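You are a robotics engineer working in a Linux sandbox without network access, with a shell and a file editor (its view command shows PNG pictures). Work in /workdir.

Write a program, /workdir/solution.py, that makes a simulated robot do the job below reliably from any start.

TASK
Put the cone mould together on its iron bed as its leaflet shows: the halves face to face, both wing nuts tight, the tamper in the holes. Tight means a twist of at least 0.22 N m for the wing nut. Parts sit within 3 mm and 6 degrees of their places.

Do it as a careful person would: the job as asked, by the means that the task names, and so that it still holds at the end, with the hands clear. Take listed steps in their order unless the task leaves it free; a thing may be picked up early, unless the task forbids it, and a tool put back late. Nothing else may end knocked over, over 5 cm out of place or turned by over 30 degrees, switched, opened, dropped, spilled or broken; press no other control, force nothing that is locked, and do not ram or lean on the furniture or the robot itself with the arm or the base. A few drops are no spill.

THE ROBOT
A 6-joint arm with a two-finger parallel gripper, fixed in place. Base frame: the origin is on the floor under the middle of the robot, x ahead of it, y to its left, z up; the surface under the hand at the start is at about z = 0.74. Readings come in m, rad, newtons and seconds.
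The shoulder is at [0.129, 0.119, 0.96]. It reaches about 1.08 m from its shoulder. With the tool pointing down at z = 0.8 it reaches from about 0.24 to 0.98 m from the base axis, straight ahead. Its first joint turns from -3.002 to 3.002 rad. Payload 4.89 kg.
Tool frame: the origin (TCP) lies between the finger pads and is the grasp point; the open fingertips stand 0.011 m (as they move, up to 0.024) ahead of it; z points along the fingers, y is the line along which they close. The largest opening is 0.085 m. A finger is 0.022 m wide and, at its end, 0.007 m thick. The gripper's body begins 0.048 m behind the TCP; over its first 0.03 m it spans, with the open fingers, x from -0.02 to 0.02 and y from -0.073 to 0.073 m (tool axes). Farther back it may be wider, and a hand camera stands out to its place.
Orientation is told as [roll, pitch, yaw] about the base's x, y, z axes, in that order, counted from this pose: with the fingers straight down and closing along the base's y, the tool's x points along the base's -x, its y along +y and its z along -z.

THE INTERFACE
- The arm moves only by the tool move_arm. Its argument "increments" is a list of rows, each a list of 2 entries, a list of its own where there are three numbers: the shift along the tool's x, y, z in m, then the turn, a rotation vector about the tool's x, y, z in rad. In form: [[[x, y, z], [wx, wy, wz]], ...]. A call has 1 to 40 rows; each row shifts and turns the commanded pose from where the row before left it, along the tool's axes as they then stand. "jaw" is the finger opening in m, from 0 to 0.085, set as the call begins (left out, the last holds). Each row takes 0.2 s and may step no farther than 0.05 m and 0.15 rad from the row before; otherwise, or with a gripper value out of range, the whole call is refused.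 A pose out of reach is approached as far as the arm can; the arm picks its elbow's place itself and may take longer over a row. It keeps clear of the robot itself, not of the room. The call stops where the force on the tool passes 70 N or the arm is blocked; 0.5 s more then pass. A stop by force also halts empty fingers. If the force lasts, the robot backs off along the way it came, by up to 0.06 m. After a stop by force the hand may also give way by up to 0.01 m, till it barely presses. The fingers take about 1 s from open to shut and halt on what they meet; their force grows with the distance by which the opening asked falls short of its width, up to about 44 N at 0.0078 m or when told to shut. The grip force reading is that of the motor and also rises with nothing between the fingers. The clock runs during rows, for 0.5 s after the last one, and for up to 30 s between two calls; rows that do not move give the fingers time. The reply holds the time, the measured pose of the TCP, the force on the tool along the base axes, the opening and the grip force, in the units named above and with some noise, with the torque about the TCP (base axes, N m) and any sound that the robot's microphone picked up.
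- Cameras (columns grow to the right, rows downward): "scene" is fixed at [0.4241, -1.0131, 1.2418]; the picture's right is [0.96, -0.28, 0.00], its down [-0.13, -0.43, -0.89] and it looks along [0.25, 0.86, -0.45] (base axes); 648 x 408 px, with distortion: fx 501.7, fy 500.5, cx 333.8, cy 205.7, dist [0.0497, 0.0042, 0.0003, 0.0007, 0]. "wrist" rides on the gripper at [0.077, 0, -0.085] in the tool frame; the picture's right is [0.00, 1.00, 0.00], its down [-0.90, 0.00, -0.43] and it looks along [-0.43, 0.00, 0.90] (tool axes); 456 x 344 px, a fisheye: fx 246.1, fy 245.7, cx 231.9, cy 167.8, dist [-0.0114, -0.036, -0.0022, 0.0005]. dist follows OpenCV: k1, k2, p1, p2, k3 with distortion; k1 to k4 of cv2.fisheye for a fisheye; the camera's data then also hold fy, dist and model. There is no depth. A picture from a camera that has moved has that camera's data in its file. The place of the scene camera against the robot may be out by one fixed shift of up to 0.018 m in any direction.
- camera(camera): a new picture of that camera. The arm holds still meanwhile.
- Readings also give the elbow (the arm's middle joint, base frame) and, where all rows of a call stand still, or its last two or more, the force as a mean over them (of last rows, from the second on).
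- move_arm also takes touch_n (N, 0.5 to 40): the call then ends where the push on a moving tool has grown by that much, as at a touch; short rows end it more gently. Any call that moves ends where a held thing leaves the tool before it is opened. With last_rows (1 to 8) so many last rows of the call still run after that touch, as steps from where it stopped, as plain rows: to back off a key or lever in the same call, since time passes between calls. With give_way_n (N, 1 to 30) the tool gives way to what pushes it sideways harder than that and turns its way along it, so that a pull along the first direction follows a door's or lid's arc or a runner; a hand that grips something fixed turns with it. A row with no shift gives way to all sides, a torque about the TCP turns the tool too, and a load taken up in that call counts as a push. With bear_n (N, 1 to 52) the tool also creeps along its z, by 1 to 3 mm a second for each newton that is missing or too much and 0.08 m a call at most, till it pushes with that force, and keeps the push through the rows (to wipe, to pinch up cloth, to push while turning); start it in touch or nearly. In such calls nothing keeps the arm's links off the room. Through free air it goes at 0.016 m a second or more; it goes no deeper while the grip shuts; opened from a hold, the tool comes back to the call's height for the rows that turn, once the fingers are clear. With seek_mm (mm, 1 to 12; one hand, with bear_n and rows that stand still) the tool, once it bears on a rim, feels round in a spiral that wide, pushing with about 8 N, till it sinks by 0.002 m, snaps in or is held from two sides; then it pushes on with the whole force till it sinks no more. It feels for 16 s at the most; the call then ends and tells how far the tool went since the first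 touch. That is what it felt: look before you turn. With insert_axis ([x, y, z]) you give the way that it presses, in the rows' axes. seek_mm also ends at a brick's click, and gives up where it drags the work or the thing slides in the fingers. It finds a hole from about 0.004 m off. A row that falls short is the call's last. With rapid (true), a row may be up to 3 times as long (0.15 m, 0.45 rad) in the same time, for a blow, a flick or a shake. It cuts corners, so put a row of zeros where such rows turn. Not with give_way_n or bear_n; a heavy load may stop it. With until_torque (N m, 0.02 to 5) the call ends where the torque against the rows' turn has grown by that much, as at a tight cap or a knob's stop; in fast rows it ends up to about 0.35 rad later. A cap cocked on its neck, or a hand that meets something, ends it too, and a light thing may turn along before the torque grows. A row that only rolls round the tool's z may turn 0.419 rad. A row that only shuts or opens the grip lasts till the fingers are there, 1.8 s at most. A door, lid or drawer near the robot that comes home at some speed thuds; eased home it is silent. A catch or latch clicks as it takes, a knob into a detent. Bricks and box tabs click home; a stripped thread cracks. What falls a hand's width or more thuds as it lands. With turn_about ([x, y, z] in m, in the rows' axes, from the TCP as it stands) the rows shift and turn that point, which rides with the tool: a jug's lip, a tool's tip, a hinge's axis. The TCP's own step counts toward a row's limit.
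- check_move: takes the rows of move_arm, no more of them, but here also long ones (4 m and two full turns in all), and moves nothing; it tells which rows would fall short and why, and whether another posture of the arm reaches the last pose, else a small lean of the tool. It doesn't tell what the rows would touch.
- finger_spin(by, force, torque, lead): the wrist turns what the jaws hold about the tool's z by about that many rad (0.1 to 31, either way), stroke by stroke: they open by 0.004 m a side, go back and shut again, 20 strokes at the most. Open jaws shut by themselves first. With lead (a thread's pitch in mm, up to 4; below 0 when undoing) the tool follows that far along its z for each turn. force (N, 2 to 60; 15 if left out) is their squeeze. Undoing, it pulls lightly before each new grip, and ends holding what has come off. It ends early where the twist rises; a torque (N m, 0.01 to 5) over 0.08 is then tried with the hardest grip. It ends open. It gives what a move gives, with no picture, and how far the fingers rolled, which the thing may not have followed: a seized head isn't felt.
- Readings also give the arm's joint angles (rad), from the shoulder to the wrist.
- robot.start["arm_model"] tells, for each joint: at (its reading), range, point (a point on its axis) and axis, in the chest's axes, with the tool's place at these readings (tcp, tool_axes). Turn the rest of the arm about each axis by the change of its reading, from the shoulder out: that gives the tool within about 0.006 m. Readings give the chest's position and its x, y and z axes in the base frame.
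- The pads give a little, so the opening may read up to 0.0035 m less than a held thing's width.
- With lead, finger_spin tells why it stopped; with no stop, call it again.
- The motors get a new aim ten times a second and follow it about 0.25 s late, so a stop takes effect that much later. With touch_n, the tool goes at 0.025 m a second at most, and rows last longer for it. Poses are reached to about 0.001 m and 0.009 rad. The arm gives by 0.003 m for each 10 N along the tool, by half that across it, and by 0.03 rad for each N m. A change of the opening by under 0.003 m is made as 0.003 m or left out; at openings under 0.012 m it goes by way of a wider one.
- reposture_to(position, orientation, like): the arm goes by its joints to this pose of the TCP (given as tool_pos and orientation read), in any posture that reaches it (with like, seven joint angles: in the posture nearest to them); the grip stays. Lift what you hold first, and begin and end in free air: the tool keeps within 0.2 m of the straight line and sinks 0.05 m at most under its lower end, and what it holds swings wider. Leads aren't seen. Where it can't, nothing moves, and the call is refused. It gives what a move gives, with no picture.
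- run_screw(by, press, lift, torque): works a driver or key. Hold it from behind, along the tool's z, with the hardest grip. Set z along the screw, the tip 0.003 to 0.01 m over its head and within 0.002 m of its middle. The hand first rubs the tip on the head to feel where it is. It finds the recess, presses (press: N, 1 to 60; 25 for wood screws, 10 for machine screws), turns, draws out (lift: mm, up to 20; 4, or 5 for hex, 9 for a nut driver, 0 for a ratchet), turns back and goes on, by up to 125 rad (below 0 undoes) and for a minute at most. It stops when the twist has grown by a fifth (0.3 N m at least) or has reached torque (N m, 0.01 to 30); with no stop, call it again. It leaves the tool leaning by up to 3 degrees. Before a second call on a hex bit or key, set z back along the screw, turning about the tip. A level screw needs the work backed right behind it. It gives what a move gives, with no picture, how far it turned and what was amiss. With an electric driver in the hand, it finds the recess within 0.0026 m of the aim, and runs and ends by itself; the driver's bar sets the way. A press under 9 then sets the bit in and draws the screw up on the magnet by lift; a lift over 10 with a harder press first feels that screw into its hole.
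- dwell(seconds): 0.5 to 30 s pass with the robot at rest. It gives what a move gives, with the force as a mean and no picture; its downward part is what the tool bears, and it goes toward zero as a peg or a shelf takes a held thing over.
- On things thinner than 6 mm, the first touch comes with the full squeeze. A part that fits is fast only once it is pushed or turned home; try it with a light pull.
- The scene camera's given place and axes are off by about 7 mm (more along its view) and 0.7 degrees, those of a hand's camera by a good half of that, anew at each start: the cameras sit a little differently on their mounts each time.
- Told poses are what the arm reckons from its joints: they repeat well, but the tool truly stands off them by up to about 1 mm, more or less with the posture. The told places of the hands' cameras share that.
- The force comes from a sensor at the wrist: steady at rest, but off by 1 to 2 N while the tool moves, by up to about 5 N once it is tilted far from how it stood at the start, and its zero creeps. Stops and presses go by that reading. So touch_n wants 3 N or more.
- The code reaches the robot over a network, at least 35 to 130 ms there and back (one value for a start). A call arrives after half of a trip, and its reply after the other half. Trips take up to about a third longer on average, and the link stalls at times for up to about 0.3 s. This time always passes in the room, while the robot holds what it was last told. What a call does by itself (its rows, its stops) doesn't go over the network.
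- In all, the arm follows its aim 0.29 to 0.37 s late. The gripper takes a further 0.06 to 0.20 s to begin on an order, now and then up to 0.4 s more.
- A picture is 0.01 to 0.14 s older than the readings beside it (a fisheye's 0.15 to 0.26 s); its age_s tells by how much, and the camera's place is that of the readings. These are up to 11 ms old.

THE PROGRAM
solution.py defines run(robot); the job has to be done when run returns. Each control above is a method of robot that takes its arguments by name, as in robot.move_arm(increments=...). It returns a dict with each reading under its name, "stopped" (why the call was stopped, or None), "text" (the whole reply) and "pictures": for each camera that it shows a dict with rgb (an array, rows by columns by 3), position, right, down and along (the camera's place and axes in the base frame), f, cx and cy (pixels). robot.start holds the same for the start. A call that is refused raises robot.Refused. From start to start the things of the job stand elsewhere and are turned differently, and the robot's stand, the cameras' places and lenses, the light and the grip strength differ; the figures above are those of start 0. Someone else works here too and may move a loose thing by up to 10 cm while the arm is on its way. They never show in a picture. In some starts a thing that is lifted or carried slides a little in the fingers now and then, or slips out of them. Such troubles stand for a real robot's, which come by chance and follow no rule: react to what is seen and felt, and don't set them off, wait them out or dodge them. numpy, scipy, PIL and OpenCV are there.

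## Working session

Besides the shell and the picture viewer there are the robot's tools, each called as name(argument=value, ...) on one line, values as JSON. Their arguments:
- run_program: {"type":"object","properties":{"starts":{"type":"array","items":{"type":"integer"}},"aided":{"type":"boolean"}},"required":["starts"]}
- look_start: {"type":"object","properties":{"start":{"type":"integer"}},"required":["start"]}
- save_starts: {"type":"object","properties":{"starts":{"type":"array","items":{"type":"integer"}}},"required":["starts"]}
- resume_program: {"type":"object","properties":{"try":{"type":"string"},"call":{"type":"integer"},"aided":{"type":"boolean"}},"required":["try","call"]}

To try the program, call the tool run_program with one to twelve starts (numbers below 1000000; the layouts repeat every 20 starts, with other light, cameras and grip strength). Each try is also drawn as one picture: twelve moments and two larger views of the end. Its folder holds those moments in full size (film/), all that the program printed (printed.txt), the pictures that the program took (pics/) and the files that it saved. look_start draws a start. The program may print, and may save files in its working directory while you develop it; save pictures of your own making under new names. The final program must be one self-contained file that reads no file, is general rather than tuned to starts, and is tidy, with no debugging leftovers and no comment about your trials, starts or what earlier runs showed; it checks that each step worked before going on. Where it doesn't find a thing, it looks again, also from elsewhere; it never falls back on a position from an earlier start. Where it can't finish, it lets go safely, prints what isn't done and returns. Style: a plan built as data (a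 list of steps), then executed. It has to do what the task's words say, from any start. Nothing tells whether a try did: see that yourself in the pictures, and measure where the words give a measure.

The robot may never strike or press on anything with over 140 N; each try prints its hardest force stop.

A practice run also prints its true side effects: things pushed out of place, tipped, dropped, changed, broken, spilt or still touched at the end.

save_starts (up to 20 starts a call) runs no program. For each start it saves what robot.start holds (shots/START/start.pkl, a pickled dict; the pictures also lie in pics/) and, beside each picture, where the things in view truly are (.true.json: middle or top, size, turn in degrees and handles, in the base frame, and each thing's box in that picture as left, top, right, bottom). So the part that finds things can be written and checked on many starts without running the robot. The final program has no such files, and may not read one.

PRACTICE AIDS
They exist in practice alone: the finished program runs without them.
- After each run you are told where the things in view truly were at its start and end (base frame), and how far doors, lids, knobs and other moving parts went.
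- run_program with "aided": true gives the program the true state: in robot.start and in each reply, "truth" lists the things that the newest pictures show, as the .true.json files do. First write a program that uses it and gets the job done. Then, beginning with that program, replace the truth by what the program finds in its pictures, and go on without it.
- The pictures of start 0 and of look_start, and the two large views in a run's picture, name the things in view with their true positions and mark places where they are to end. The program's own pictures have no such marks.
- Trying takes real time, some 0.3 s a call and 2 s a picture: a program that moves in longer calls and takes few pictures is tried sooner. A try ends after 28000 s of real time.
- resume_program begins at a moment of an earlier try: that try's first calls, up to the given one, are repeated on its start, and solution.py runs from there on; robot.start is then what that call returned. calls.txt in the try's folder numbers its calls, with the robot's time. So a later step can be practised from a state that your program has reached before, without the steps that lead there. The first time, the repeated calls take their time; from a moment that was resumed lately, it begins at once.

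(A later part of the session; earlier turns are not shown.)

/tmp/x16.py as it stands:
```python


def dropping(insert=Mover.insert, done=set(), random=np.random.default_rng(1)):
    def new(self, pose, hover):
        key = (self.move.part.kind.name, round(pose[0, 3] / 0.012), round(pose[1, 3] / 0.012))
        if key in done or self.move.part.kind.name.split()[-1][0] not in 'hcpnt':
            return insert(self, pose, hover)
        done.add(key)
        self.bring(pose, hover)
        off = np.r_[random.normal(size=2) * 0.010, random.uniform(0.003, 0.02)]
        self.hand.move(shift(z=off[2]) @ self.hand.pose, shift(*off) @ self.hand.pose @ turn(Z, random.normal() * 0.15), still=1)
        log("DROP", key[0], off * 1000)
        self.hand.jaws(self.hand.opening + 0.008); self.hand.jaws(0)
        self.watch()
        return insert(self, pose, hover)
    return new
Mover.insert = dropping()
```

```bash
cd /workdir; cat src/c_vision.py src/c_wsearch.py
```

```text
# ------------------------------------------------------------------ pictures and model fitting

MOUNT_SLACK = np.array([0.004, 0.004, 0.004, 0.007, 0.007, 0.007])
FLAT = np.array([0.02, 0.02, 1e-5, 1e-5, 1e-5, 0.5])
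FREE = np.array([0.02, 0.02, 0.005, 0.2, 0.2, 0.5])

# log(red / green), log(blue / green) and log(green), less the table's; then the spread of each
PALETTE = np.array([
    [(0.00, 0.00, -0.10), (0.035, 0.035, 0.35)],
    [(0.92, -0.25, -0.70), (0.17, 0.09, 0.35)],
    [(0.30, -0.63, -0.15), (0.08, 0.16, 0.40)],
    [(0.47, -0.29, -0.70), (0.07, 0.08, 0.35)],
    [(0.46, -0.50, -0.20), (0.05, 0.07, 0.30)],
    [(0.17, -0.06, -0.68), (0.04, 0.04, 0.22)],
    [(0.19, -0.10, 0.15), (0.05, 0.05, 0.35)]])


@dataclass(eq=False)
class Body:
    """A shape at a pose. It is expected at anchor, within slack (shift, then turn, in base axes)."""
    shape: Shape
    pose: np.ndarray
    slack: np.ndarray = field(default_factory=FREE.copy)
    anchor: np.ndarray = None

    def __post_init__(self):
        self.anchor = self.pose if self.anchor is None else self.anchor

    @property
    def middle(self):
        return carry(self.pose, self.shape.middle)

    @property
    def cloud(self):
        return carry(self.pose, self.shape.cloud)


class View:
    """One picture. A wrist picture has the tool's pose, and a mount that corrects the camera's place."""

    def __init__(self, picture, tool=None, opening=None, mount=np.eye(4)):
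        self.picture, self.tool, self.opening, self.mount = picture, tool, opening, mount
        self.rgb = cv2.GaussianBlur(picture["rgb"].astype(np.float32), (0, 0), 0.6)
        self.clear = np.zeros(self.rgb.shape[:2], bool)
        self.clear[3:-3, 3:-3] = True
        if tool is None:
            self.told, self.blockers = np.eye(4), []
            self.told[:3] = np.transpose([picture[key] for key in ("right", "down", "along", "position")])
        else:
            self.told, self.blockers = tool @ CAMERA, [Body(hand_shape(round(opening / MM)), tool)]
            rows, columns = np.indices(self.clear.shape)
            self.clear &= np.hypot(columns - picture["cx"], rows - picture["cy"]) < 0.95 * picture["f"]

    def colours(self):
        """For each colour of the palette, how likely each pixel is of it. The table is the bright, blue tint."""
        logs = np.log(self.rgb + 8)
        tints = logs[..., [0, 2, 1]] - logs[..., 1:2] * np.float32([1, 1, 0])
        sample = tints[self.clear][::3]
        weights = np.clip(sample[:, 1] - sample[:, 0], 0, 0.4) ** 3 * np.exp(2 * sample[:, 2])
        counts, *bins = np.histogram2d(sample[:, 0], sample[:, 1], 100, [(-0.7, 0.3), (-0.4, 0.6)], weights=weights)
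        peak = np.unravel_index(ndimage.gaussian_filter(counts, 1.5).argmax(), counts.shape)
        table = sample[np.abs(sample[:, :2] - [bins[0][peak[0]], bins[1][peak[1]]]).max(1) < 0.04]
        tints -= np.float32([*np.median(table[:, :2], 0), np.percentile(table[:, 2], 60)])
        odds = np.array([np.exp(-0.5 * np.sum(((tints - mean) / spread) ** 2, 2)) / spread.prod()
                         for mean, spread in np.float32(PALETTE)])
        return (odds / (odds.sum(0) + 2.0)).astype(np.float16)

    @property
    def pose(self):
        return self.told @ self.mount

    def lens(self, points):
        x, y, z = np.moveaxis(points, -1, 0)
        k = self.picture["dist"]
        if self.picture["model"] == "fisheye":
            radius = np.hypot(x, y) + 1e-12
            angle = np.arctan2(radius, z)
            scale = angle * np.polyval([k[3], k[2], k[1], k[0], 1], np.minimum(angle, 1.4) ** 2) / radius
            u, v = x * scale, y * scale
        else:
            x, y = x / np.maximum(z, 1e-3), y / np.maximum(z, 1e-3)
            square = x * x + y * y
            scale = np.polyval([k[4], k[1], k[0], 1], np.minimum(square, 2.0))
            u = x * scale + 2 * k[2] * x * y + k[3] * (square + 2 * x * x)
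            v = y * scale + k[2] * (square + 2 * y * y) + 2 * k[3] * x * y
        return np.stack([self.picture["cx"] + self.picture["f"] * u, self.picture["cy"] + self.picture["fy"] * v], -1)

    def project(self, points):
        return self.lens(carry(inverse(self.pose), points))

    def at(self, image, pixels):
        """The image's values at the nearest pixels."""
        height, width = image.shape[:2]
        return image[np.clip(np.rint(pixels[..., 1]), 0, height - 1).astype(int),
                     np.clip(np.rint(pixels[..., 0]), 0, width - 1).astype(int)]

    def sees(self, points, blockers):
        seen = self.at(self.clear, self.project(points))
        for body in [*blockers, *self.blockers]:
            if seen.any():
                back = inverse(body.pose)
                seen[seen] = ~body.shape.hides(carry(back, self.pose[:3, 3]), carry(back, points[seen]))
        return seen

    def cover(self, pose, solids):
        """The pixels that solids, given by their corners, take up, with a little margin."""
        mask = np.zeros(self.clear.shape, np.uint8)
        for corners in solids:
            points = np.vstack([corners] + [(corners + np.roll(corners, by, 0)) / 2 for by in (1, len(corners) // 2)])
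            cv2.fillConvexPoly(mask, cv2.convexHull(np.int32(np.rint(self.project(carry(pose, points))))), 1)
        return cv2.dilate(mask, np.ones((3, 3), np.uint8)) > 0

    def agreement(self, body, blockers):
        """How many points of the body's skin have the right colour, how many the table's, and how many show.

        Steel mirrors the table unless it faces up, and looks like iron in the shade."""
        shape = body.shape
        points, normals = carry(body.pose, shape.skin), shape.normals @ body.pose[:3, :3].T
        shown = np.sum(normals * unit(self.pose[:3, 3] - points), 1) > 0.3
        shown &= (shape.colours != STEEL) | (normals[:, 2] > 0.5)
        shown[shown] = self.sees(points[shown], [body] + [b for b in blockers if b is not body])
        seen = self.at(self.colours.transpose(1, 2, 0), self.project(points[shown])).astype(float)
        seen[:, STEEL] += seen[:, IRON]
        return np.array([seen[np.arange(len(seen)), shape.colours[shown]].sum(), seen[:, TABLE].sum(), len(seen)])


class Trace:
    """The visible edges of a body in one view, and the steps in colour found across each."""

    def __init__(self, body, view, blockers, reach):
        self.body, self.view = body, view
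        points, tangents = body.shape.edges(carry(inverse(body.pose), view.pose[:3, 3]))
        seen = view.sees(carry(body.pose, points), [body] + [b for b in blockers if b is not body])
        self.points = points[seen]
        pixels = view.project(carry(body.pose, self.points))
        along = view.project(carry(body.pose, self.points + MM * tangents[seen])) - pixels
        self.size = np.minimum(np.linalg.norm(along, axis=1) * body.shape.spacing / 2.5, 1.0)
        along = unit(along)
        self.normals = along[:, ::-1] * [1, -1]
        offsets = np.arange(-reach - 1.0, reach + 1.1, 0.5)
        self.steps = np.zeros((len(pixels), len(offsets) - 4))
        self.strength = np.zeros_like(self.steps)
        if not len(pixels):
            return
        across = (pixels[:, None] + offsets[:, None] * self.normals[:, None]).astype(np.float32)
        profile = sum(cv2.remap(view.rgb, across + (slide * along[:, None]).astype(np.float32), None, cv2.INTER_CUBIC)
                      for slide in (-1, 0, 1)) / 3
        slope = np.linalg.norm(profile[:, 2:] - profile[:, :-2], axis=2)
        before, here, after = slope[:, :-2], slope[:, 1:-1], slope[:, 2:]
        peak = (here > before) & (here >= after) & view.at(view.clear, across[:, 2:-2])
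        fine = 0.25 * (after - before) / np.maximum(2 * here - before - after, 1e-6)
        self.steps = np.sum(pixels * self.normals, 1)[:, None] + offsets[2:-2] + np.where(peak, fine, 0)
        self.strength = np.where(peak, here ** 2 / (here ** 2 + 8.0 ** 2) * (1 + here / 100), 0)

    def match(self, spread):
        """For each edge point: how far off (px) its likeliest step lies, and how much that counts."""
        pixels = self.view.project(carry(self.body.pose, self.points))
        misses = self.steps - np.sum(pixels * self.normals, 1)[:, None]
        weights = self.strength / (1 + (misses / spread) ** 2) ** 2
        best = np.arange(len(misses)), weights.argmax(1)
        return misses[best], weights[best] * self.size

    def slopes(self):
        """How each miss changes with a nudge of the body, and with one of the camera on its mount."""
        camera = self.view.pose
        places = carry(self.body.pose, self.points)
        local = carry(inverse(camera), places)
        pixels = self.view.lens(local)
        rate = np.stack([np.sum((self.view.lens(local + 1e-6 * axis) - pixels) * self.normals, 1) / 1e-6
                         for axis in (X, Y, Z)], 1)
        outer = rate @ camera[:3, :3].T
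        return (np.c_[outer, np.cross(places - self.body.pose[:3, 3], outer)],
                -np.c_[rate, np.cross(local, rate)])


def scan(body, views, others, reach):
    """Tries many nudges of about that size at once, and takes the one that lays most edge on steps in colour."""
    ranges = [np.linalg.norm(view.pose[:3, 3] - body.middle) for view in views]
    pixel = min(ranges) / views[0].picture["f"]
    traces = [Trace(body, view, others, int(3 * reach / pixel) + 3) for view in views]
    slopes = np.vstack([trace.slopes()[0] for trace in traces])
    strength = np.vstack([np.minimum(trace.strength, 1.2) * trace.size[:, None] for trace in traces])
    scatter = np.minimum(body.slack, np.repeat([reach, reach / body.shape.radius], 3))
    random, best, width = np.random.default_rng(0), np.zeros((1, 6)), strength.shape[1]
    for share in (1, 0.5, 0.3, 0.15) if len(slopes) else ():
        lobe = -(np.arange(-8, 9) / (2 + 0.8 * share * reach / pixel)) ** 2
        table = np.exp(ndimage.grey_dilation(np.log(strength + 1e-3), structure=lobe[None]))
        nudges = np.vstack([best, best[random.integers(len(best), size=700)] + random.normal(size=(700, 6)) * scatter * share])
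        cells = np.clip(np.rint(2 * nudges @ slopes.T).astype(int) + width // 2, 0, width - 1)
        best = nudges[np.argsort(-table[np.arange(len(table)), cells].sum(1))[:8]]
    body.pose = nudged(body.pose, best[0])


def refine(sightings, others=(), spreads=(2, 1.5, 1, 0.7, 0.7), mount=None):
    """Moves bodies, and the camera on its mount if that is given, till their edges lie on those in the views.

    sightings maps each body to its views. Gives for each body how much edge was found, and how much sought."""
    bodies, found = list(sightings), {}
    size = 6 * len(bodies) + 6
    for spread in spreads:
        stiffness, pull = np.zeros((size, size)), np.zeros(size)
        stiffness[-6:, -6:] = np.diag(MOUNT_SLACK ** -2.0) * (1e12 if mount is None else 1)
        if mount is not None:
            pull[-6:] = difference(np.eye(4), mount) / MOUNT_SLACK ** 2
        for index, body in enumerate(bodies):
            own = np.arange(6 * index, 6 * index + 6)
            both = np.r_[own, size - 6:size]
            stiffness[own, own] += body.slack ** -2.0
            pull[own] += difference(body.anchor, body.pose) / body.slack ** 2
            hits = total = 0.0
            for view in sightings[body]:
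                trace = Trace(body, view, others, max(2.0, 2 * spread))
                if len(trace.points):
                    misses, weights = trace.match(spread)
                    slopes = np.hstack(trace.slopes())
                    stiffness[np.ix_(both, both)] += slopes.T @ (slopes * weights[:, None])
                    pull[both] += slopes.T @ (weights * misses)
                    hits, total = hits + np.minimum(weights, trace.size).sum(), total + trace.size.sum()
            found[body] = hits, total + 5
        step = np.linalg.solve(stiffness, pull).reshape(-1, 6)
        for body, nudge in zip(bodies, step):
            body.pose = nudged(body.pose, nudge)
        if mount is not None:
            mount[:] = mount @ nudged(np.eye(4), step[-1])
    return found


# ------------------------------------------------------------------ finding things

class Hull:
    """A box of voxels on the table, and the colours that the views see through each of them."""

    def __init__(self, views, frame, low, high, step):
        self.views, self.frame, self.step = views, frame @ shift(*low, step / 2), step
        self.size = tuple(np.ceil(np.subtract(high, [*low, 0]) / step).astype(int))
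        self.points = carry(self.frame, np.indices(self.size).reshape(3, -1).T * step)
        self.pixels, self.weights = [], []
        for view in views:
            clear = view.clear.copy()
            for hand in view.blockers:
                clear &= ~view.cover(hand.pose, hand.shape.corners[:8])
            pixels = view.at(np.arange(clear.size, dtype=np.int32).reshape(clear.shape), view.project(self.points))
            ranges = np.linalg.norm(self.points - view.pose[:3, 3], axis=1)
            self.pixels.append(pixels)
            self.weights.append(np.float32(clear.ravel()[pixels] / np.clip(ranges / 0.2, 1, 2)))
        self.total = np.maximum(sum(self.weights), min(0.5 * len(views), 1.2))
        self.table = self.share([view.colours[TABLE] for view in views])
        patches = ndimage.label(ndimage.binary_opening(self.table[..., 0] > 0.6, iterations=2))[0]
        cells = np.argwhere((patches > 0) & (np.bincount(patches.ravel())[patches] * step ** 2 > 0.002))
        self.top = np.zeros(self.size[:2], np.uint8)
        if len(cells):
            cv2.fillConvexPoly(self.top, cv2.convexHull(np.int32(cells[:, ::-1])), 1)

    def share(self, images):
        """The mean over the views of the images' values at each voxel."""
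        seen = sum(weights * image.ravel()[pixels] for image, pixels, weights in zip(images, self.pixels, self.weights))
        return (seen / self.total).reshape(self.size)

    def evidence(self, colour, known):
        """Where the colour shows, apart from the known things that have it."""
        images = [view.colours[colour].copy() for view in self.views]
        for view, image in zip(self.views, images):
            shade = view.colours[IRON].copy() if colour == STEEL else None
            for body in known:
                solids, paints = body.shape.corners, body.shape.paints
                image[view.cover(body.pose, [s for s, paint in zip(solids, paints) if paint in (colour, None)])] = 0
                if shade is not None:
                    shade[view.cover(body.pose, solids)] = 0
            image += 0 if shade is None else shade
        return self.share(images)

    def strays(self, known):
        """The voxels of unknown things that stand on the table."""
        images = [1 - view.colours[TABLE] for view in self.views]
        for view, image in zip(self.views, images):
            for body in known:
                image[view.cover(body.pose, body.shape.corners)] = 0
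        solid = (self.share(images) > 0.55) & (self.table < 0.2) & (self.top[..., None] > 0)
        return ndimage.binary_opening(np.logical_and.accumulate(solid, 2), np.ones((2, 2, 1)))


class Search:
    """Looks for a shape in a hull: its colours should show just inside its skin, and not just outside."""

    YAWS = np.arange(36) * np.pi / 18

    def __init__(self, hull, shape, known):
        self.hull, self.shape, self.known = hull, shape, known
        colours, layers = np.unique(shape.colours, return_inverse=True)
        picks = np.random.default_rng(0).permutation(len(shape.skin))[:200]
        inner, outer = ((shape.skin + depth * shape.normals)[picks] for depth in (-1.2 * MM, 3 * MM + hull.step))
        self.probes, self.layers = np.vstack([inner, outer]) - shape.middle, np.tile(layers[picks], 2)
        self.signs = np.r_[np.ones(len(picks)), -0.7 * (shape.distance(outer) > hull.step / 2)] / len(picks)
        self.margin = int(np.linalg.norm(self.probes, axis=1).max() / hull.step) + 2
        evidence = np.array([hull.evidence(colour, known) for colour in colours])
        self.promise = ndimage.maximum_filter(evidence[np.bincount(layers).argmax()], 5) * hull.top[..., None]
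        rim, none = (self.margin, self.margin), (0, 0)
        self.evidence = np.pad(np.pad(evidence, [none, rim, rim, none], "edge"), [none, none, none, rim])

    def guesses(self, stances):
        """Scores and poses: the best place for each stance, at each yaw that is better than its neighbours."""
        step, strides = self.hull.step, np.array(self.evidence.strides) // self.evidence.itemsize
        guesses = []
        for stance in stances:
            layer = min(int(carry(stance, self.shape.middle)[2] / step), self.hull.size[2] - 1)
            seeds = level(np.argwhere(self.promise[..., layer] > 0.25), layer)
            starts, round_ = (seeds + self.margin) @ strides[1:], []
            for pose in [turn(Z, yaw) @ stance for yaw in self.YAWS] if len(seeds) else ():
                offsets = np.c_[self.layers, np.rint(self.probes @ pose[:3, :3].T / step).astype(int)] @ strides
                scores = self.evidence.ravel()[starts[:, None] + offsets] @ self.signs
                x, y, _ = seeds[scores.argmax()] * step - carry(pose, self.shape.middle)
                round_.append((scores.max(), self.hull.frame @ shift(x, y, -step / 2) @ pose))
            guesses += [guess for index, guess in enumerate(round_)
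                        if round_[index - 1][0] < guess[0] >= round_[(index + 1) % len(round_)][0]]
        return sorted(guesses, key=lambda guess: -guess[0])

    def climb(self, pose):
        """The best pose nearby, free to lean."""
        centred = inverse(self.hull.frame) @ pose @ shift(*self.shape.middle)
        random, spread = np.random.default_rng(0), np.repeat([5 * MM, 0.25], 3)
        for _ in range(12):
            steps = random.normal(size=(150, 6)) * spread
            turns = Rotation.from_rotvec(steps[:, 3:]).as_matrix() @ centred[:3, :3]
            places = self.probes @ turns.transpose(0, 2, 1) + centred[:3, 3] + steps[:, None, :3]
            cells = [np.broadcast_to(self.layers, places.shape[:2]), *np.moveaxis(places / self.hull.step + self.margin, 2, 0)]
            best = steps[np.argsort(ndimage.map_coordinates(self.evidence, cells, order=1) @ self.signs)[-15:]]
            centred, spread = nudged(centred, best.mean(0)), 0.4 * spread + 0.6 * best.std(0)
        return self.hull.frame @ centred @ shift(*-self.shape.middle)

    def find(self, stances, loose=True, places=5):
        """The good fits of the shape to the pictures, the best first."""
        fits = []
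        while len(fits) < places and not any(fit.good and fit.edges > 0.52 for fit in fits):
            guesses = self.guesses(stances)
            if not guesses or guesses[0][0] < 0.08:
                break
            spot = carry(guesses[0][1], self.shape.middle)
            rivals = [pose for score, pose in guesses if score > 0.6 * guesses[0][0]
                      and np.linalg.norm((carry(pose, self.shape.middle) - spot)[:2]) < 0.03][:8]
            views, reach = best_views(self.hull.views, spot, 4, self.known), self.hull.step
            best = max(Fit(Body(self.shape, pose, FLAT), views, self.known, reach) for pose in rivals)
            if loose:
                starts = [best.body.pose] + [self.climb(pose) for pose in rivals[:4] if best.edges < 0.62]
                leaning = max(Fit(Body(self.shape, pose, FREE), views, self.known, reach) for pose in starts)
                best = leaning if leaning.edges > 1.12 * best.edges else best
            fits.append(best)
            self.promise[np.linalg.norm((self.hull.points - spot)[:, :2], axis=1).reshape(self.hull.size) < 0.025] = 0
        return sorted((fit for fit in fits if fit.good), key=lambda fit: -fit.edges)


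def best_views(views, spot, count, blockers):
    """The views that show the spot largest."""
    def cost(view):
        return np.linalg.norm(spot - view.pose[:3, 3]) + (not view.sees(spot[None], blockers)[0])
    return sorted(views, key=cost)[:count]


class Fit:
    """A body fitted to views, with the shares of its edges and of its colour that show where they should."""

    def __init__(self, body, views, others, reach=0.0):
        self.body = body
        if reach:
            scan(body, views, others, reach)
        hits, sought = refine({body: views}, others)[body]
        right, _, shown = sum(view.agreement(body, others) for view in views)
        self.edges, self.colour, self.merit = hits / sought, (right + 2) / (shown + 3), hits - 0.35 * sought
        skin = carry(body.pose, body.shape.skin)
        sunk = min([skin[:, 2].min() - TABLE_Z] + [other.shape.distance(carry(inverse(other.pose), skin)).min()
                                                   for other in others if other is not body])
        self.good = self.edges > 0.3 and self.colour > 0.5 and sunk > -4 * MM

    def __lt__(self, other):
        return (self.good, self.merit) < (other.good, other.merit)
```

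```bash
cd /workdir; cat src/a_geometry.py src/e_space.py; cat dev/devhead.py dev/devtail.py dev/x16.py
```

```text
import contextlib
import functools
import itertools
from dataclasses import dataclass, field

import cv2
import numpy as np
from scipy import ndimage
from scipy.spatial import cKDTree
from scipy.spatial.transform import Rotation

MM = 0.001
X, Y, Z = np.eye(3)


# ------------------------------------------------------------------ poses (4 x 4 matrices)

def shift(x=0.0, y=0.0, z=0.0):
    pose = np.eye(4)
    pose[:3, 3] = x, y, z
    return pose


def turn(axis, angle=1.0):
    pose = np.eye(4)
    pose[:3, :3] = cv2.Rodrigues(np.asarray(axis, float) * angle)[0]
    return pose


def inverse(pose):
    back = np.eye(4)
    back[:3, :3] = pose[:3, :3].T
    back[:3, 3] = -pose[:3, :3].T @ pose[:3, 3]
    return back


def carry(pose, points):
    return np.asarray(points) @ pose[:3, :3].T + pose[:3, 3]


def rotation_vector(matrix):
    return Rotation.from_matrix(matrix[:3, :3]).as_rotvec()


def nudged(pose, step):
    """The pose shifted by step[:3] and turned about its own origin by step[3:], in outer axes."""
    new = turn(step[3:]) @ pose
    new[:3, 3] = pose[:3, 3] + step[:3]
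    return new


def difference(pose, other):
    """The step that nudges other onto pose."""
    return np.r_[pose[:3, 3] - other[:3, 3], rotation_vector(pose[:3, :3] @ other[:3, :3].T)]


def apart(pose, other):
    step = difference(pose, other)
    return np.linalg.norm(step[:3]), np.linalg.norm(step[3:])


def unit(vectors):
    return vectors / (np.linalg.norm(vectors, axis=-1, keepdims=True) + 1e-12)


def heading(vector):
    return np.arctan2(vector[1], vector[0])


# ------------------------------------------------------------------ shapes (drawn in mm, kept in m)

def rectangle(x0, x1, y0, y1):
    return np.array([(x0, y0), (x1, y0), (x1, y1), (x0, y1)], float)


def arc(x, y, radius, start=0.0, end=2 * np.pi, count=17):
    angles = np.linspace(start, end, count)
    return np.c_[x + radius * np.cos(angles), y + radius * np.sin(angles)]


def level(outline, z):
    return np.c_[outline, np.full(len(outline), z)]


class Shape:
    """A rigid thing: convex solids that hide and collide, edges that show, and a coloured skin."""

    SIDES = 14

    def __init__(self, spacing=2.0):
        self.spacing = spacing
        self.planes = np.zeros((0, self.SIDES, 4))
        self.corners, self.paints = [], []
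        self.points, self.tangents = np.zeros((0, 3)), np.zeros((0, 3))
        self.rounds, self.bores = [], []
        self.skin, self.normals, self.colours = np.zeros((0, 3)), np.zeros((0, 3)), np.zeros(0, int)

    def line(self, path, closed=False, pose=np.eye(4)):
        path = carry(pose, np.array(path, float))
        for a, b in zip(path, np.roll(path, -1, 0) if closed else path[1:]):
            count = max(1, int(round(np.linalg.norm(b - a) / self.spacing)))
            places = a + np.outer((np.arange(count) + 0.5) / count, b - a)
            self.points = np.vstack([self.points, places * MM])
            self.tangents = np.vstack([self.tangents, np.tile(unit(b - a), (count, 1))])

    def ring(self, x, y, radius, z, start=0.0, end=2 * np.pi):
        count = max(6, int(round(radius * abs(end - start) / self.spacing * 1.5)))
        angles = start + (end - start) * (np.arange(count) + 0.5) / count
        across = np.c_[np.cos(angles), np.sin(angles), np.zeros(count)]
        self.points = np.vstack([self.points, ([x, y, z] + radius * across) * MM])
        self.tangents = np.vstack([self.tangents, np.cross(Z, across)])

    def frame(self, outline, z0, z1, pose=np.eye(4)):
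        """All edges of a prism."""
        self.line(level(outline, z0), True, pose)
        self.line(level(outline, z1), True, pose)
        for x, y in outline:
            self.line([(x, y, z0), (x, y, z1)], False, pose)

    def solid(self, outline, z0, z1, colour, pose=np.eye(4)):
        """A prism over a convex, counter-clockwise outline. Without a colour it has no skin."""
        after = np.roll(outline, -1, 0)
        outward = level(unit((after - outline)[:, ::-1] * [1, -1]), 0.0)
        normals = np.vstack([outward, Z, -Z]) @ pose[:3, :3].T
        anchors = carry(pose, np.vstack([level(outline, z0), (0, 0, z1), (0, 0, z0)])) * MM
        planes = np.c_[normals, -np.sum(normals * anchors, 1)]
        self.planes = np.vstack([self.planes, [planes[np.arange(self.SIDES) % len(planes)]]])
        self.corners.append(carry(pose, np.vstack([level(outline, z0), level(outline, z1)])) * MM)
        self.paints.append(colour)
        if colour is None:
            return

        def spread(low, high):
            count = max(1, int(round((high - low) / (2 * self.spacing))))
            return low + (high - low) * (np.arange(count) + 0.5) / count

        grid = np.array(list(itertools.product(*map(spread, outline.min(0), outline.max(0)))))
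        grid = grid[np.all(np.einsum("pij,ij->pi", grid[:, None] - outline, outward[:, :2]) < 0, 1)]
        faces = [(level(grid, z1), Z), (level(grid, z0), -Z)]
        for a, b, normal in zip(outline, after, outward):
            run = a + np.outer(spread(0, np.linalg.norm(b - a)), unit(b - a))
            faces += [(level(run, z), normal) for z in spread(z0, z1)]
        for places, normal in faces:
            self.skin = np.vstack([self.skin, carry(pose, places) * MM])
            self.normals = np.vstack([self.normals, np.tile(pose[:3, :3] @ normal, (len(places), 1))])
            self.colours = np.r_[self.colours, [colour] * len(places)].astype(int)
        outside = self.distance(self.skin + 0.1 * MM * self.normals) > 0
        self.skin, self.normals, self.colours = (a[outside] for a in (self.skin, self.normals, self.colours))

    def block(self, outline, z0, z1, colour, pose=np.eye(4)):
        self.solid(outline, z0, z1, colour, pose)
        self.frame(outline, z0, z1, pose)

    def round(self, start, end, radii, core=(0, 0, 0)):
        """A surface curved about a line, or about a box of that half size. Its outline depends on where it is seen from."""
        along = np.subtract(end, start)
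        count = max(2, int(round(np.linalg.norm(along) / self.spacing)))
        for share in (np.arange(count) + 0.5) / count:
            self.rounds.append(np.r_[unit(along), np.r_[start + share * along, core, np.interp(share, (0, 1), radii)] * MM])

    def rod(self, x, y, radius, z0, z1, colour, rims=(), top_radius=None):
        """A cylinder or cone along z."""
        top_radius = radius if top_radius is None else top_radius
        self.solid(arc(x, y, min(radius, top_radius), count=13)[:-1], z0, z1, colour)
        self.round((x, y, z0), (x, y, z1), (radius, top_radius))
        for z in rims:
            self.ring(x, y, radius if z == z0 else top_radius, z)

    def bore(self, x, radius, z0, z1):
        """A hole along z."""
        self.bores.append((x, radius))
        self.ring(x, 0, radius, z0)
        self.ring(x, 0, radius, z1)
        metal = np.hypot(self.skin[:, 0] - x * MM, self.skin[:, 1]) > (radius + 1) * MM
        self.skin, self.normals, self.colours = self.skin[metal], self.normals[metal], self.colours[metal]

    def middle(self):
        return self.skin.mean(0)

    def cloud(self):
        return np.vstack([self.skin, self.points])

    def radius(self):
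        return np.linalg.norm(self.cloud - self.middle, axis=1).max()

    def lowest(self, pose, solids=slice(None)):
        return carry(pose, np.vstack(self.corners[solids]))[:, 2].min()

    def standing(self, pose):
        """The pose raised or lowered till the shape touches z = 0."""
        return shift(z=-self.lowest(pose)) @ pose

    def distance(self, points):
        """Distance from the nearest solid, negative inside and too small near corners."""
        heights = points @ self.planes[..., :3].reshape(-1, 3).T + self.planes[..., 3].ravel()
        walls = [radius * MM - np.hypot(points[:, 0] - x * MM, points[:, 1]) for x, radius in self.bores]
        return np.max([heights.reshape(len(points), len(self.planes), self.SIDES).max(2).min(1), *walls], 0)

    def hides(self, eye, points, grown=-0.25 * MM):
        """Which points lie behind a solid, seen from the eye."""
        normals, offsets = self.planes[..., :3], self.planes[..., 3] - grown
        start = normals @ eye + offsets
        rate = ((points - eye) @ normals.reshape(-1, 3).T).reshape(len(points), *start.shape)
        crossing = -start / np.where(np.abs(rate) < 1e-12, 1e-12, rate)
        enter = np.where(rate < 0, crossing, 0.0).max(2)
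        leave = np.where(rate >= 0, crossing, 1.0).min(2)
        return np.any((enter > 0) & (enter < np.minimum(leave, 1.0)), 1)

    def edges(self, eye):
        """Edge points and their tangents, with the outlines of curved surfaces as the eye sees them."""
        if not self.rounds:
            return self.points, self.tangents
        axes, centres, cores, radii = np.split(np.array(self.rounds), [3, 6, 9], 1)
        toward = np.cross(axes, np.cross(eye - centres, axes))
        near = np.clip((radii + cores.max(1, keepdims=True)) / (np.linalg.norm(toward, axis=1, keepdims=True) + 1e-9), 0, 1)
        normals = [near * unit(toward) + sign * np.sqrt(1 - near ** 2) * np.cross(axes, unit(toward)) for sign in (1, -1)]
        sides = [centres + radii * normal + cores * np.sign(normal) for normal in normals]
        return np.vstack([self.points] + sides), np.vstack([self.tangents, axes, axes])


# ------------------------------------------------------------------ keeping clear

FAR = 0.03


class Space:
    """Points that the hand and its load keep away from, besides the table."""

    def __init__(self, arm, points):
        self.arm, self.points = arm, points

    def gap(self, tool, opening, load=None):
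        """The room left round the hand at this pose, up to FAR; below zero if it is out of reach."""
        solved, hand = self.arm.solve(tool), hand_shape(round(opening / MM))
        if solved is None:
            return -1.0
        wrist = solved[1]
        tall = self.points[self.points[:, 2] > wrist[:, 2].min() - 0.1]
        return min(self.gap_round(hand, tool), hand.lowest(tool, BULK) - TABLE_Z, wrist[:, 2].min() - TABLE_Z - 0.07,
                   np.linalg.norm(tall[:, None] - wrist, axis=2).min(initial=1) - 0.07,
                   FAR if load is None else self.gap_round(load.shape, tool @ load.pose))

    def gap_round(self, shape, pose):
        local, gap = carry(inverse(pose), self.points).T, FAR
        for corners, planes in zip(shape.corners, shape.planes):
            low, high = corners.min(0)[:, None] - gap, corners.max(0)[:, None] + gap
            near = local[:, np.all((local > low) & (local < high), 0)]
            gap = (planes[:, :3] @ near + planes[:, 3:]).max(0).min(initial=gap)
        return gap

    def line(self, start, end):
        """Poses along an even sweep round the robot, turning the way that the joints can."""
        first, last = self.arm.solve(start, True)[0], self.arm.solve(end, True)[0]
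        count = int(max(np.abs(last - first).max() / 0.12, apart(start, end)[0] / 0.03)) + 1
        here, there = (pose[:3, 3] - self.arm.points[0] for pose in (start, end))
        pan, poses = heading(there) - heading(here), []
        for share in np.arange(1, count) / count:
            between = (1 - share) * here + share * carry(turn(Z, -pan), there)
            poses.append(self.arm.forward(first + share * (last - first)))
            poses[-1][:3, 3] = self.arm.points[0] + carry(turn(Z, share * pan), between)
        return poses + [end]

    def over(self, pose, height):
        """The pose raised to the height, and drawn in as far as the arm needs."""
        inward = unit((self.arm.points[0] - pose[:3, 3]) * [1, 1, 0])
        for pull in np.arange(0, 0.3, 0.015):
            raised = shift(*pull * inward + Z * max(0.0, height - pose[2, 3])) @ pose
            if self.arm.solve(raised):
                break
        return raised

    def route(self, start, end, opening, load=None, wanted=0.015):
        """The lowest way from start to end that leaves enough room, or else the roomiest."""
        need = min(wanted, self.gap(end, opening, load) - MM)
        best = -np.inf, None
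        for rise in (None, 0.0, 0.03, 0.06, 0.1, 0.15, 0.22):
            stops = [] if rise is None else [self.over(pose, max(start[2, 3], end[2, 3]) + rise) for pose in (start, end)]
            stops = [start, *stops, end]
            poses = [pose for a, b in zip(stops, stops[1:]) if max(apart(a, b)) > 1e-4 for pose in self.line(a, b)]
            spare = min((self.spare(pose, opening, load, need, start, end) for pose in poses), default=0.0)
            if spare >= 0:
                return poses
            best = max(best, (spare, poses), key=lambda option: option[0])
        return best[1] if best[0] > 4 * MM - need else None

    def spare(self, pose, opening, load, need, start, end):
        """Room beyond the need; away from both ends the way also leads over whatever may lie on the table."""
        lowest = hand_shape(round(opening / MM)).lowest(pose)
        if load is not None:
            lowest = min(lowest, load.shape.lowest(pose @ load.pose))
        away = min(np.linalg.norm((pose - other)[:2, 3]) for other in (start, end))
        return min(self.gap(pose, opening, load) - min(need, apart(pose, start)[0] / 4),
                   lowest - TABLE_Z - min(0.06, 0.008 + away))

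    def vantage(self, target, distance, azimuth, opening=WIDEST):
        """A pose from which the wrist camera looks at the target, as nearly along the azimuth as can be."""
        options = itertools.product(np.arange(-7, 9) * np.pi / 8, (0, -0.2, 0.2, -0.4, -0.6), (1, 1.2, 1.5, 1.9))
        for swing, lean, longer in sorted(options, key=lambda o: abs(o[0]) + 2 * abs(o[1]) + 2 * o[2]):
            pose = turn(Z, azimuth + swing) @ DOWN @ turn(Y, lean)
            pose[:3, 3] = target - carry(pose @ CAMERA, Z * distance * longer)
            if pose[2, 3] > TABLE_Z + 0.07 and self.gap(pose, opening) > 0.02:
                return pose
        return None


def log(*items):
    def text(item):
        if isinstance(item, np.ndarray) and item.shape == (4, 4):
            return "(%s|%s)" % (" ".join("%.1f" % v for v in item[:3, 3] * 1000), " ".join("%.1f" % v for v in np.degrees(Rotation.from_matrix(item[:3, :3]).as_euler("xyz"))))
        if isinstance(item, (list, tuple, np.ndarray)):
            return "[" + " ".join(map(text, item)) + "]"
        return "%.2f" % item if isinstance(item, (float, np.floating)) else str(item)
    LINES.append(" ".join(map(text, items)))
    if LOUD: print(LINES[-1], flush=True)
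    else: open("log.txt", "a").write("%d %s\n" % (COUNT[0], LINES[-1]))


LINES, LOUD, COUNT = [], False, [0]
FIRST, STATE = [0], [None]
import pickle, base64, zlib, traceback, time as _time


def pack(job):
    W = job.world
    index = lambda p: W.parts.index(p)
    names = {id(v): k for k, v in globals().items() if isinstance(v, Place)}
    return dict(mount=job.hand.mount, bed=W.bed and W.bed.pose, rest=W.rest and W.rest.pose, leaflets=[l.pose for l in W.leaflets],
                strays=np.float32(W.strays), floor=W.floor if W.floor is None else np.float32(W.floor), room=W.floor_room if W.floor is None else np.float32(W.floor_room),
                parts=[(p.pose, p.lost, p.seated) for p in W.parts], seated={names[id(k)]: index(p) for k, p in job.seated.items()},
                extra=getattr(job, "extra", None))


def store(job, index):
    if not LOUD: pickle.dump((COUNT[0], pack(job)), open("state%d.pkl" % index, "wb"))


def restore(job):
    S = pickle.loads(zlib.decompress(base64.b85decode(STATE[0]))); W = job.world
    job.hand.mount[:] = S["mount"]; W.bed = Body(BED, S["bed"], FLAT); W.rest = Body(REST, S["rest"], FLAT); W.leaflets = [Body(LEAFLET, T, FLAT) for T in S["leaflets"]]
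    W.strays, W.floor, W.floor_room = np.float64(S["strays"]), np.float64(S["floor"]), np.float64(S["room"])
    for p, (T, lost, seated) in zip(W.parts, S["parts"]): p.put(T); p.lost, p.seated = lost, seated
    job.seated = {globals()[k]: W.parts[i] for k, i in S["seated"].items()}
    return job


class Recorder:
    def __init__(self, robot):
        self.robot, self.start, self.Refused, self.calls = robot, robot.start, robot.Refused, []

    def __getattr__(self, name):
        def call(**args):
            reply = getattr(self.robot, name)(**args); COUNT[0] += 1
            kept = dict(reply); kept["pictures"] = {k: dict(p, rgb=cv2.imencode(".png", p["rgb"])[1]) for k, p in reply.get("pictures", {}).items()} if name == "camera" else {}
            self.calls.append((name, args, kept))
            if reply.get("stopped") and not args.get("touch_n") and not args.get("until_torque"): log("STOP", name, reply["stopped"])
            for line in reply.get("text", "").split("\n"):
                if "hear" in line or "sound" in line or "short" in line: log("TEXT", line[:200])
            return reply
        return call


class Replay:
    def __init__(self, path):
        self.start, self.calls = pickle.load(open(path, "rb")); self.at = 0; self.Refused = ValueError

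    def __getattr__(self, name):
        def call(**args):
            was, _, reply = self.calls[self.at]; self.at += 1; COUNT[0] = self.at
            assert was == name, (self.at, was, name)
            return dict(reply, pictures={k: dict(p, rgb=cv2.imdecode(p["rgb"], -1)) for k, p in reply["pictures"].items()})
        return call


_run = run


def run(robot):
    rec = Recorder(robot); t0 = _time.process_time()
    try:
        _run(rec)
    except Exception:
        print(traceback.format_exc()[-900:])
    finally:
        print("calls", COUNT[0], "cpu %.0f" % (_time.process_time() - t0))
        pickle.dump((rec.start, rec.calls), open("rec.pkl", "wb"))


def dropping(insert=Mover.insert, done=set(), random=np.random.default_rng(SEED)):
    def new(self, pose, hover):
        key = (self.move.part.kind.name, round(pose[0, 3] / 0.012), round(pose[1, 3] / 0.012))
        if key in done or self.move.part.kind.name.split()[-1][0] not in KINDS:
            return insert(self, pose, hover)
        done.add(key)
        self.bring(pose, hover)
        off = np.r_[random.normal(size=2) * 0.010, random.uniform(0.003, 0.02)]
        self.hand.move(shift(z=off[2]) @ self.hand.pose, shift(*off) @ self.hand.pose @ turn(Z, random.normal() * 0.15), still=1)
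        log("DROP", key[0], off * 1000)
        self.hand.jaws(self.hand.opening + 0.008); self.hand.jaws(0)
        self.watch()
        return insert(self, pose, hover)
    return new
Mover.insert = dropping()
```

```bash
cd /workdir; cat src/b_models.py
```

```text
# ------------------------------------------------------------------ the things of the job

TABLE, RED, BRASS, WALNUT, PINE, IRON, STEEL = range(7)
HOLES = (-37.5, -12.5, 12.5, 37.5)
STUD_X, STUD_TOP = 88.0, 83.5
POCKET_FLOOR, BED_TOP, MOULD_TOP, PLATE_TOP, REST_TOP = 14.0, 20.0, 60.0, 70.0, 42.5
HALF_TURN = turn(Z, np.pi)
SIDEWAYS = np.array([[0, 0, 1, 0], [1, 0, 0, 0], [0, 1, 0, 0], [0, 0, 0, 1.0]])
TABLE_Z = 0.74


def bed_shape():
    """Origin on the table under its middle, x along it."""
    shape = Shape(3.0)
    outline = rectangle(-107.7, 107.7, -35.7, 35.7)
    shape.solid(outline, 0, POCKET_FLOOR, IRON)
    for side in (np.eye(4), HALF_TURN):
        shape.solid(rectangle(58, 107.7, -35.7, 35.7), 0, BED_TOP - 0.5, IRON, side)
        shape.solid(rectangle(-58, 58, 18, 35.7), 0, BED_TOP - 0.5, IRON, side)
        shape.solid(rectangle(-12, 12, 35.7, 58), 0, 4.2, IRON, side)
        shape.solid(rectangle(-4, 4, 44, 52), 4.2, 7, STEEL, side)
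        shape.line(level([(-12, 36), (-12, 58), (12, 58), (12, 36)], 4.2), False, side)
    shape.line(level(rectangle(-107.9, 107.9, -35.9, 35.9), 0.7), True)
    shape.line(level(rectangle(-107.8, 107.8, -35.8, 35.8), BED_TOP - 0.7), True)
    shape.line(level(rectangle(-58, 58, -18, 18), BED_TOP - 0.2), True)
    for x in (-STUD_X, STUD_X):
        shape.rod(x, 0, 3.9, BED_TOP, MOULD_TOP, IRON)
        shape.rod(x, 0, 4.0, MOULD_TOP, STUD_TOP - 1, STEEL)
        shape.ring(x, 0, 3.2, STUD_TOP)
    return shape


def rest_shape():
    """The tamper's wooden rest: two posts on a sole."""
    shape = Shape()
    shape.block(rectangle(-50.2, 50.2, -19.8, 19.8), 0, 4.5, PINE)
    for side in (np.eye(4), HALF_TURN):
        shape.block(rectangle(50.2, 61.7, -19.8, 19.8), 0, REST_TOP, PINE, side)
    return shape


def leaflet_shape():
    """Origin in the middle of its front foot, by whose white margin it is found; the board leans back along y."""
    shape = Shape(4.0)
    shape.solid(rectangle(-210, 210, 0, 14), 0, 8, STEEL)
    shape.solid(np.array([(0, 0), (193, 0), (120, 265.0)]), -210, 210, None, SIDEWAYS)
    shape.line([(-210, 0, 1), (210, 0, 1), (210, 120, 265), (-210, 120, 265)], True)
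    return shape


def half_shape():
    """Origin at the foot of the grooved face, y into the metal."""
    shape = Shape()
    outline = rectangle(-56, 56, 0, 16)
    shape.solid(outline, 0, 46, BRASS)
    shape.line(level(outline, 0), True)
    shape.line(level([(-56, 0), (-56, 16), (56, 16), (56, 0)], 46))
    for x, y in outline:
        shape.line([(x, y, 0), (x, y, 46)])
    lands = [-56] + [x + side for x in HOLES for side in (-9, 9)] + [56]
    for start, end in zip(lands[::2], lands[1::2]):
        shape.line([(start, 0, 46), (end, 0, 46)])
    for x in HOLES:
        shape.bores.append((x, 9))
        shape.ring(x, 0, 9, 46, 0, np.pi)
        shape.line([(x - 9, 0, 46), (x - 1, 0, 6)])
        shape.line([(x + 9, 0, 46), (x + 1, 0, 6)])
    return shape


def clamp_shape():
    """Origin at the foot of its hole; the jaws point along -x."""
    shape = Shape()
    shape.solid(rectangle(-31.7, 12.5, -23.8, 23.8), 0, 34, RED)
    shape.solid(rectangle(-43.6, -31.7, 16.5, 23.8), 0, 34, RED)
    shape.solid(rectangle(-43.6, -31.7, -23.8, -16.5), 0, 34, RED)
    shape.frame(np.array([(12.5, -23.8), (12.5, 23.8), (-43.6, 23.8), (-43.6, 16.5), (-31.7, 16.5),
                          (-31.7, -16.5), (-43.6, -16.5), (-43.6, -23.8)]), 0.2, 33.8)
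    shape.bore(0, 4.3, 0, 34)
    return shape


def plate_shape():
    """Origin in the middle of its underside."""
    shape = Shape()
    outline = rectangle(-101.7, 101.7, -20.9, 20.9)
    shape.solid(outline, 0, 9.7, STEEL)
    shape.frame(outline, 0.3, 9.5)
    for x, radius in [(-STUD_X, 4.5), (STUD_X, 4.5)] + [(x, 9.5) for x in HOLES]:
        shape.bore(x, radius, 0, 9.7)
    return shape


def nut_shape():
    """Origin in the middle of its seat, wings along x."""
    shape = Shape(1.2)
    shape.rod(0, 0, 8.3, 0, 11.2, STEEL, rims=(0, 11.2), top_radius=7.9)
    wing = np.array([(8.1, 2.6), (16.1, 5.3), (19.5, 17.8), (18.6, 20.3), (15.7, 21.7), (13.1, 21.5),
                     (11.0, 19.9), (6.4, 11.1)])
    for side in (np.eye(4), HALF_TURN):
        upright = side @ turn(X, np.pi / 2)
        shape.solid(wing, -1.6, 1.6, STEEL, upright)
        for z in (-1.5, 1.5):
            shape.line(level(wing, z), False, upright)
    shape.bore(0, 4.0, 0, 11.2)
    return shape


def tamper_shape():
    """Origin in the middle of the bar's underside; the pins point along -z."""
    shape = Shape()
    section = np.vstack([arc(y, z, 2.5, (quarter - 2) * np.pi / 2, (quarter - 1) * np.pi / 2, 3)
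                         for quarter, (y, z) in enumerate(rectangle(-6.5, 6.5, 2.5, 15.5))])
    shape.solid(section, -60.3, 60.3, WALNUT, SIDEWAYS)
    shape.round((-60.3, 0, 9), (60.3, 0, 9), (2.5, 2.5), core=(0, 6.5, 6.5))
    for x in (-60.3, 60.3):
        shape.line(level(section, x), True, SIDEWAYS)
    for x in HOLES:
        shape.rod(x, 0, 8.4, -9, 0, STEEL, rims=(-9,))
        shape.rod(x, 0, 0.9, -34, -9, STEEL, rims=(-34,), top_radius=1.6)
    return shape


# ------------------------------------------------------------------ the hand

CAMERA = np.array([[0, -0.9026, -0.4305, 0.077], [1, 0, 0, 0], [0, -0.4305, 0.9026, -0.0845], [0, 0, 0, 1]])
DOWN = turn(Y, np.pi)
WIDEST = 0.085
FINGERS, BULK = slice(4), slice(4, None)


def tip_depth(opening):
    """How far the fingertips stand ahead of the TCP; they swing on links."""
    return np.sqrt(0.0575 ** 2 - (opening / 2 - 0.0057) ** 2) - 0.033


@functools.lru_cache(maxsize=None)
def hand_shape(opening_mm):
    """Fingers, body, camera and wrist in the tool frame. Only the pads have edges."""
    shape = Shape(2.0)
    inner, tip = opening_mm / 2, tip_depth(opening_mm * MM) / MM
    swing = 0.8 * (1 - opening_mm / 85) - 0.13
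    elbow = 30.6 + 31.8 * np.cos(swing), -83.5 + 31.8 * np.sin(swing)
    links = np.float32([(inner + 1, tip - 39), (inner + 14, tip - 38), (inner + 32, tip - 47),
                        (elbow[0] + 8, elbow[1] + 4), (elbow[0] + 6, -97), (7, -97), (7, -75)])
    links = cv2.convexHull(links)[:, 0].astype(float)
    for side in (np.eye(4), HALF_TURN):
        shape.solid(rectangle(-11, 11, inner, inner + 6.7), tip - 37.4, tip, None, side)
        shape.solid(rectangle(-7.5, 7.5, inner + 6.7, inner + 13.5), tip - 40, tip - 5, None, side)
    for side in (np.eye(4), HALF_TURN):
        shape.solid(links, -19.5, 19.5, None, side @ SIDEWAYS)
    shape.solid(rectangle(-20, 20, -25, 25), -80, -65, None)
    shape.solid(arc(0, 0, 40, count=13)[:-1], -150, -78, None)
    shape.solid(arc(0, 0, 48, count=13)[:-1], -300, -150, None)
    shape.solid(rectangle(-59, -30, -18, 18), -135, -78, None)
    shape.solid(rectangle(-14, 14, -14, 14), -26, 0, None, shift(*CAMERA[:3, 3] * (1 / MM - 1)) @ CAMERA)
    shape.solid(rectangle(30, 80, -6, 6), -125, -95, None)
    return shape


def pads_shape(opening):
    """The edges of the finger pads that the wrist camera sees sharply."""
    shape = Shape(1.5)
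    inner, tip = opening / MM / 2 + 0.2, tip_depth(opening) / MM + 0.3
    for side in (1, -1):
        near, far = side * inner, side * (inner + 6.6)
        shape.line([(11, far, tip - 5), (11, far, tip - 35)])
        shape.line([(11, far, tip - 37.3), (11, near, tip - 37.3)])
        shape.line([(-11, near, tip - 5), (-11, near, tip - 35)])
        shape.line([(-7, near, tip), (7, near, tip)])
    return shape


class Arm:
    """Closed-form kinematics, for the posture that the arm starts in."""

    def __init__(self, start):
        model = start["arm_model"]
        used = [0, 1, 3, 4, 5, 6]
        self.zero = np.array(model["at"])[used]
        self.limits = np.array(model["range"])[used]
        self.points = np.array(model["point"])[used] + start["chest position"]
        self.axes = unit(np.array(model["axis"])[used])
        self.home = np.eye(4)
        self.home[:3, :3] = Rotation.from_matrix(np.transpose(model["tool_axes"])).as_matrix()
        self.home[:3, 3] = np.array(model["tcp"]) + start["chest position"]
        wrist = self.points[4] + self.axes[4] * ((self.points[5] - self.points[4]) @ self.axes[4])
        self.offset = (wrist - self.points[0]) @ self.axes[1]
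        self.upper, self.fore, self.link = np.linalg.norm(
            np.cross(np.diff([*self.points[1:4], wrist], axis=0), self.axes[1]), axis=1)
        self.tool_length = np.linalg.norm(self.home[:3, 3] - wrist)

    def forward(self, joints):
        pose = np.eye(4)
        for point, axis, angle in zip(self.points, self.axes, joints - self.zero):
            pose = pose @ shift(*point) @ turn(axis, angle) @ shift(*-point)
        return pose @ self.home

    def solve(self, pose, anyhow=False):
        """Joint angles and the places of the wrist's joints for a pose, or None where it is not well within reach."""
        along = pose[:3, 2]
        wrist = pose[:3, 3] - self.tool_length * along - self.points[0]
        pan = heading(wrist) - np.arcsin(min(1.0, self.offset / np.hypot(*wrist[:2])))
        out, side = np.array([np.cos(pan), np.sin(pan), 0]), np.array([-np.sin(pan), np.cos(pan), 0])
        link = unit(np.cross(along, side))
        first = wrist - self.link * link
        span = np.hypot(first @ out, first[2])
        cosine = (span ** 2 - self.upper ** 2 - self.fore ** 2) / (2 * self.upper * self.fore)
        bend = np.arccos(np.clip(cosine, -1, 1))
        lift = np.arctan2(first @ out, first[2]) - np.arctan2(self.fore * np.sin(bend),
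                                                                self.upper + self.fore * np.cos(bend))
        pitch = np.arctan2(-link[2], link @ out)
        roll = np.arctan2(pose[:3, 0] @ np.cross(along, -link), -pose[:3, 0] @ link)
        joints = np.array([pan, lift, bend, lift + bend - pitch, np.arccos(along @ side), roll])
        within = np.all((joints > self.limits[:, 0] + 0.1) & (joints < self.limits[:, 1] - 0.1))
        if anyhow or within and abs(along @ side) < 0.93:
            return joints, self.points[0] + np.array([wrist, first, first - 0.127 * side])
        return None

    def strain(self, pose):
        """Grows as the tool leans, the arm stretches and the last joint nears its stop."""
        bend, roll = self.solve(pose, True)[0][[2, 5]]
        return 2 * (1 + pose[2, 2]) + 3 * max(0.0, 0.5 - bend) + max(0.0, abs(roll) - 2.4)
```

```bash
cd /workdir; ls runs | tail -40; grep -h -B1 -A0 "is not where it was" runs/03[123]*/log.txt runs/029*/log.txt | cut -c1-220 | head -60
```

```text
022_start0
023_start0
024_start1
024_start4
025_start4
026_start402
026_start403
026_start405
026_start406
026_start407
026_start408
027_start406
028_start406
029_start420
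029_start429
029_start430
029_start431
029_start432
029_start433
029_start434
029_start435
029_start436
029_start437
029_start438
029_start439
030_start407
031_start441
031_start442
031_start443
031_start444
031_start445
031_start446
031_start447
031_start448
031_start453
031_start456
031_start457
031_start459
032_start443
033_start443
148 track end clamp 0.02 0.01 -62.86 [6.43 2.61 0.00 0.00 0.00 42.52] [[69.90 89.44]]
148 MISHAP the end clamp is not where it was
--
35 track wing nut 0.18 0.02 -25.84 [-5.72 -2.77 0.00 -0.00 0.00 44.09] [[36.36 84.02]]
35 MISHAP the wing nut is not where it was
--
177 track end clamp 0.01 0.01 -75.95 [8.45 -3.42 0.00 0.00 0.00 22.02] [[57.94 83.54]]
177 MISHAP the end clamp is not where it was
--
71 track pin tamper 0.32 0.56 -8.43 [6.07 -0.93 0.00 -0.00 0.00 -8.69] [[13.73 24.44]]
71 MISHAP the pin tamper is not where it was
--
189 track mould half 0.48 0.94 19.96 [0.18 0.24 0.00 -0.00 0.00 2.81] [[40.91 0.47]]
189 MISHAP the mould half is not where it was
--
204 track mould half 0.47 0.97 37.28 [-1.02 2.65 -0.00 -0.00 -0.00 66.70] [[66.55 2.74]]
204 MISHAP the mould half is not where it was
--
218 track mould half 0.34 0.97 -1.42 [-0.65 -0.16 -0.00 -0.00 -0.00 -2.80] [[57.06 1.00]]
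218 MISHAP the mould half is not where it was
--
232 track mould half 0.47 0.93 19.16 [0.05 0.23 0.00 -0.00 0.00 4.32] [[38.09 0.46]]
232 MISHAP the mould half is not where it was
--
290 track mould half 0.55 0.91 41.30 [-1.53 -0.18 -0.00 0.00 -0.00 -30.55] [[86.09 2.17]]
290 MISHAP the mould half is not where it was
--
253 track wing nut 0.02 0.02 -45.26 [-1.40 -1.10 0.00 0.00 -0.00 -157.73] [[11.49 76.25]]
253 MISHAP the wing nut is not where it was
--
125 track end clamp 0.10 0.01 -48.81 [6.79 0.88 -0.00 -0.00 0.00 -98.86] [[34.31 68.31]]
125 MISHAP the end clamp is not where it was
```

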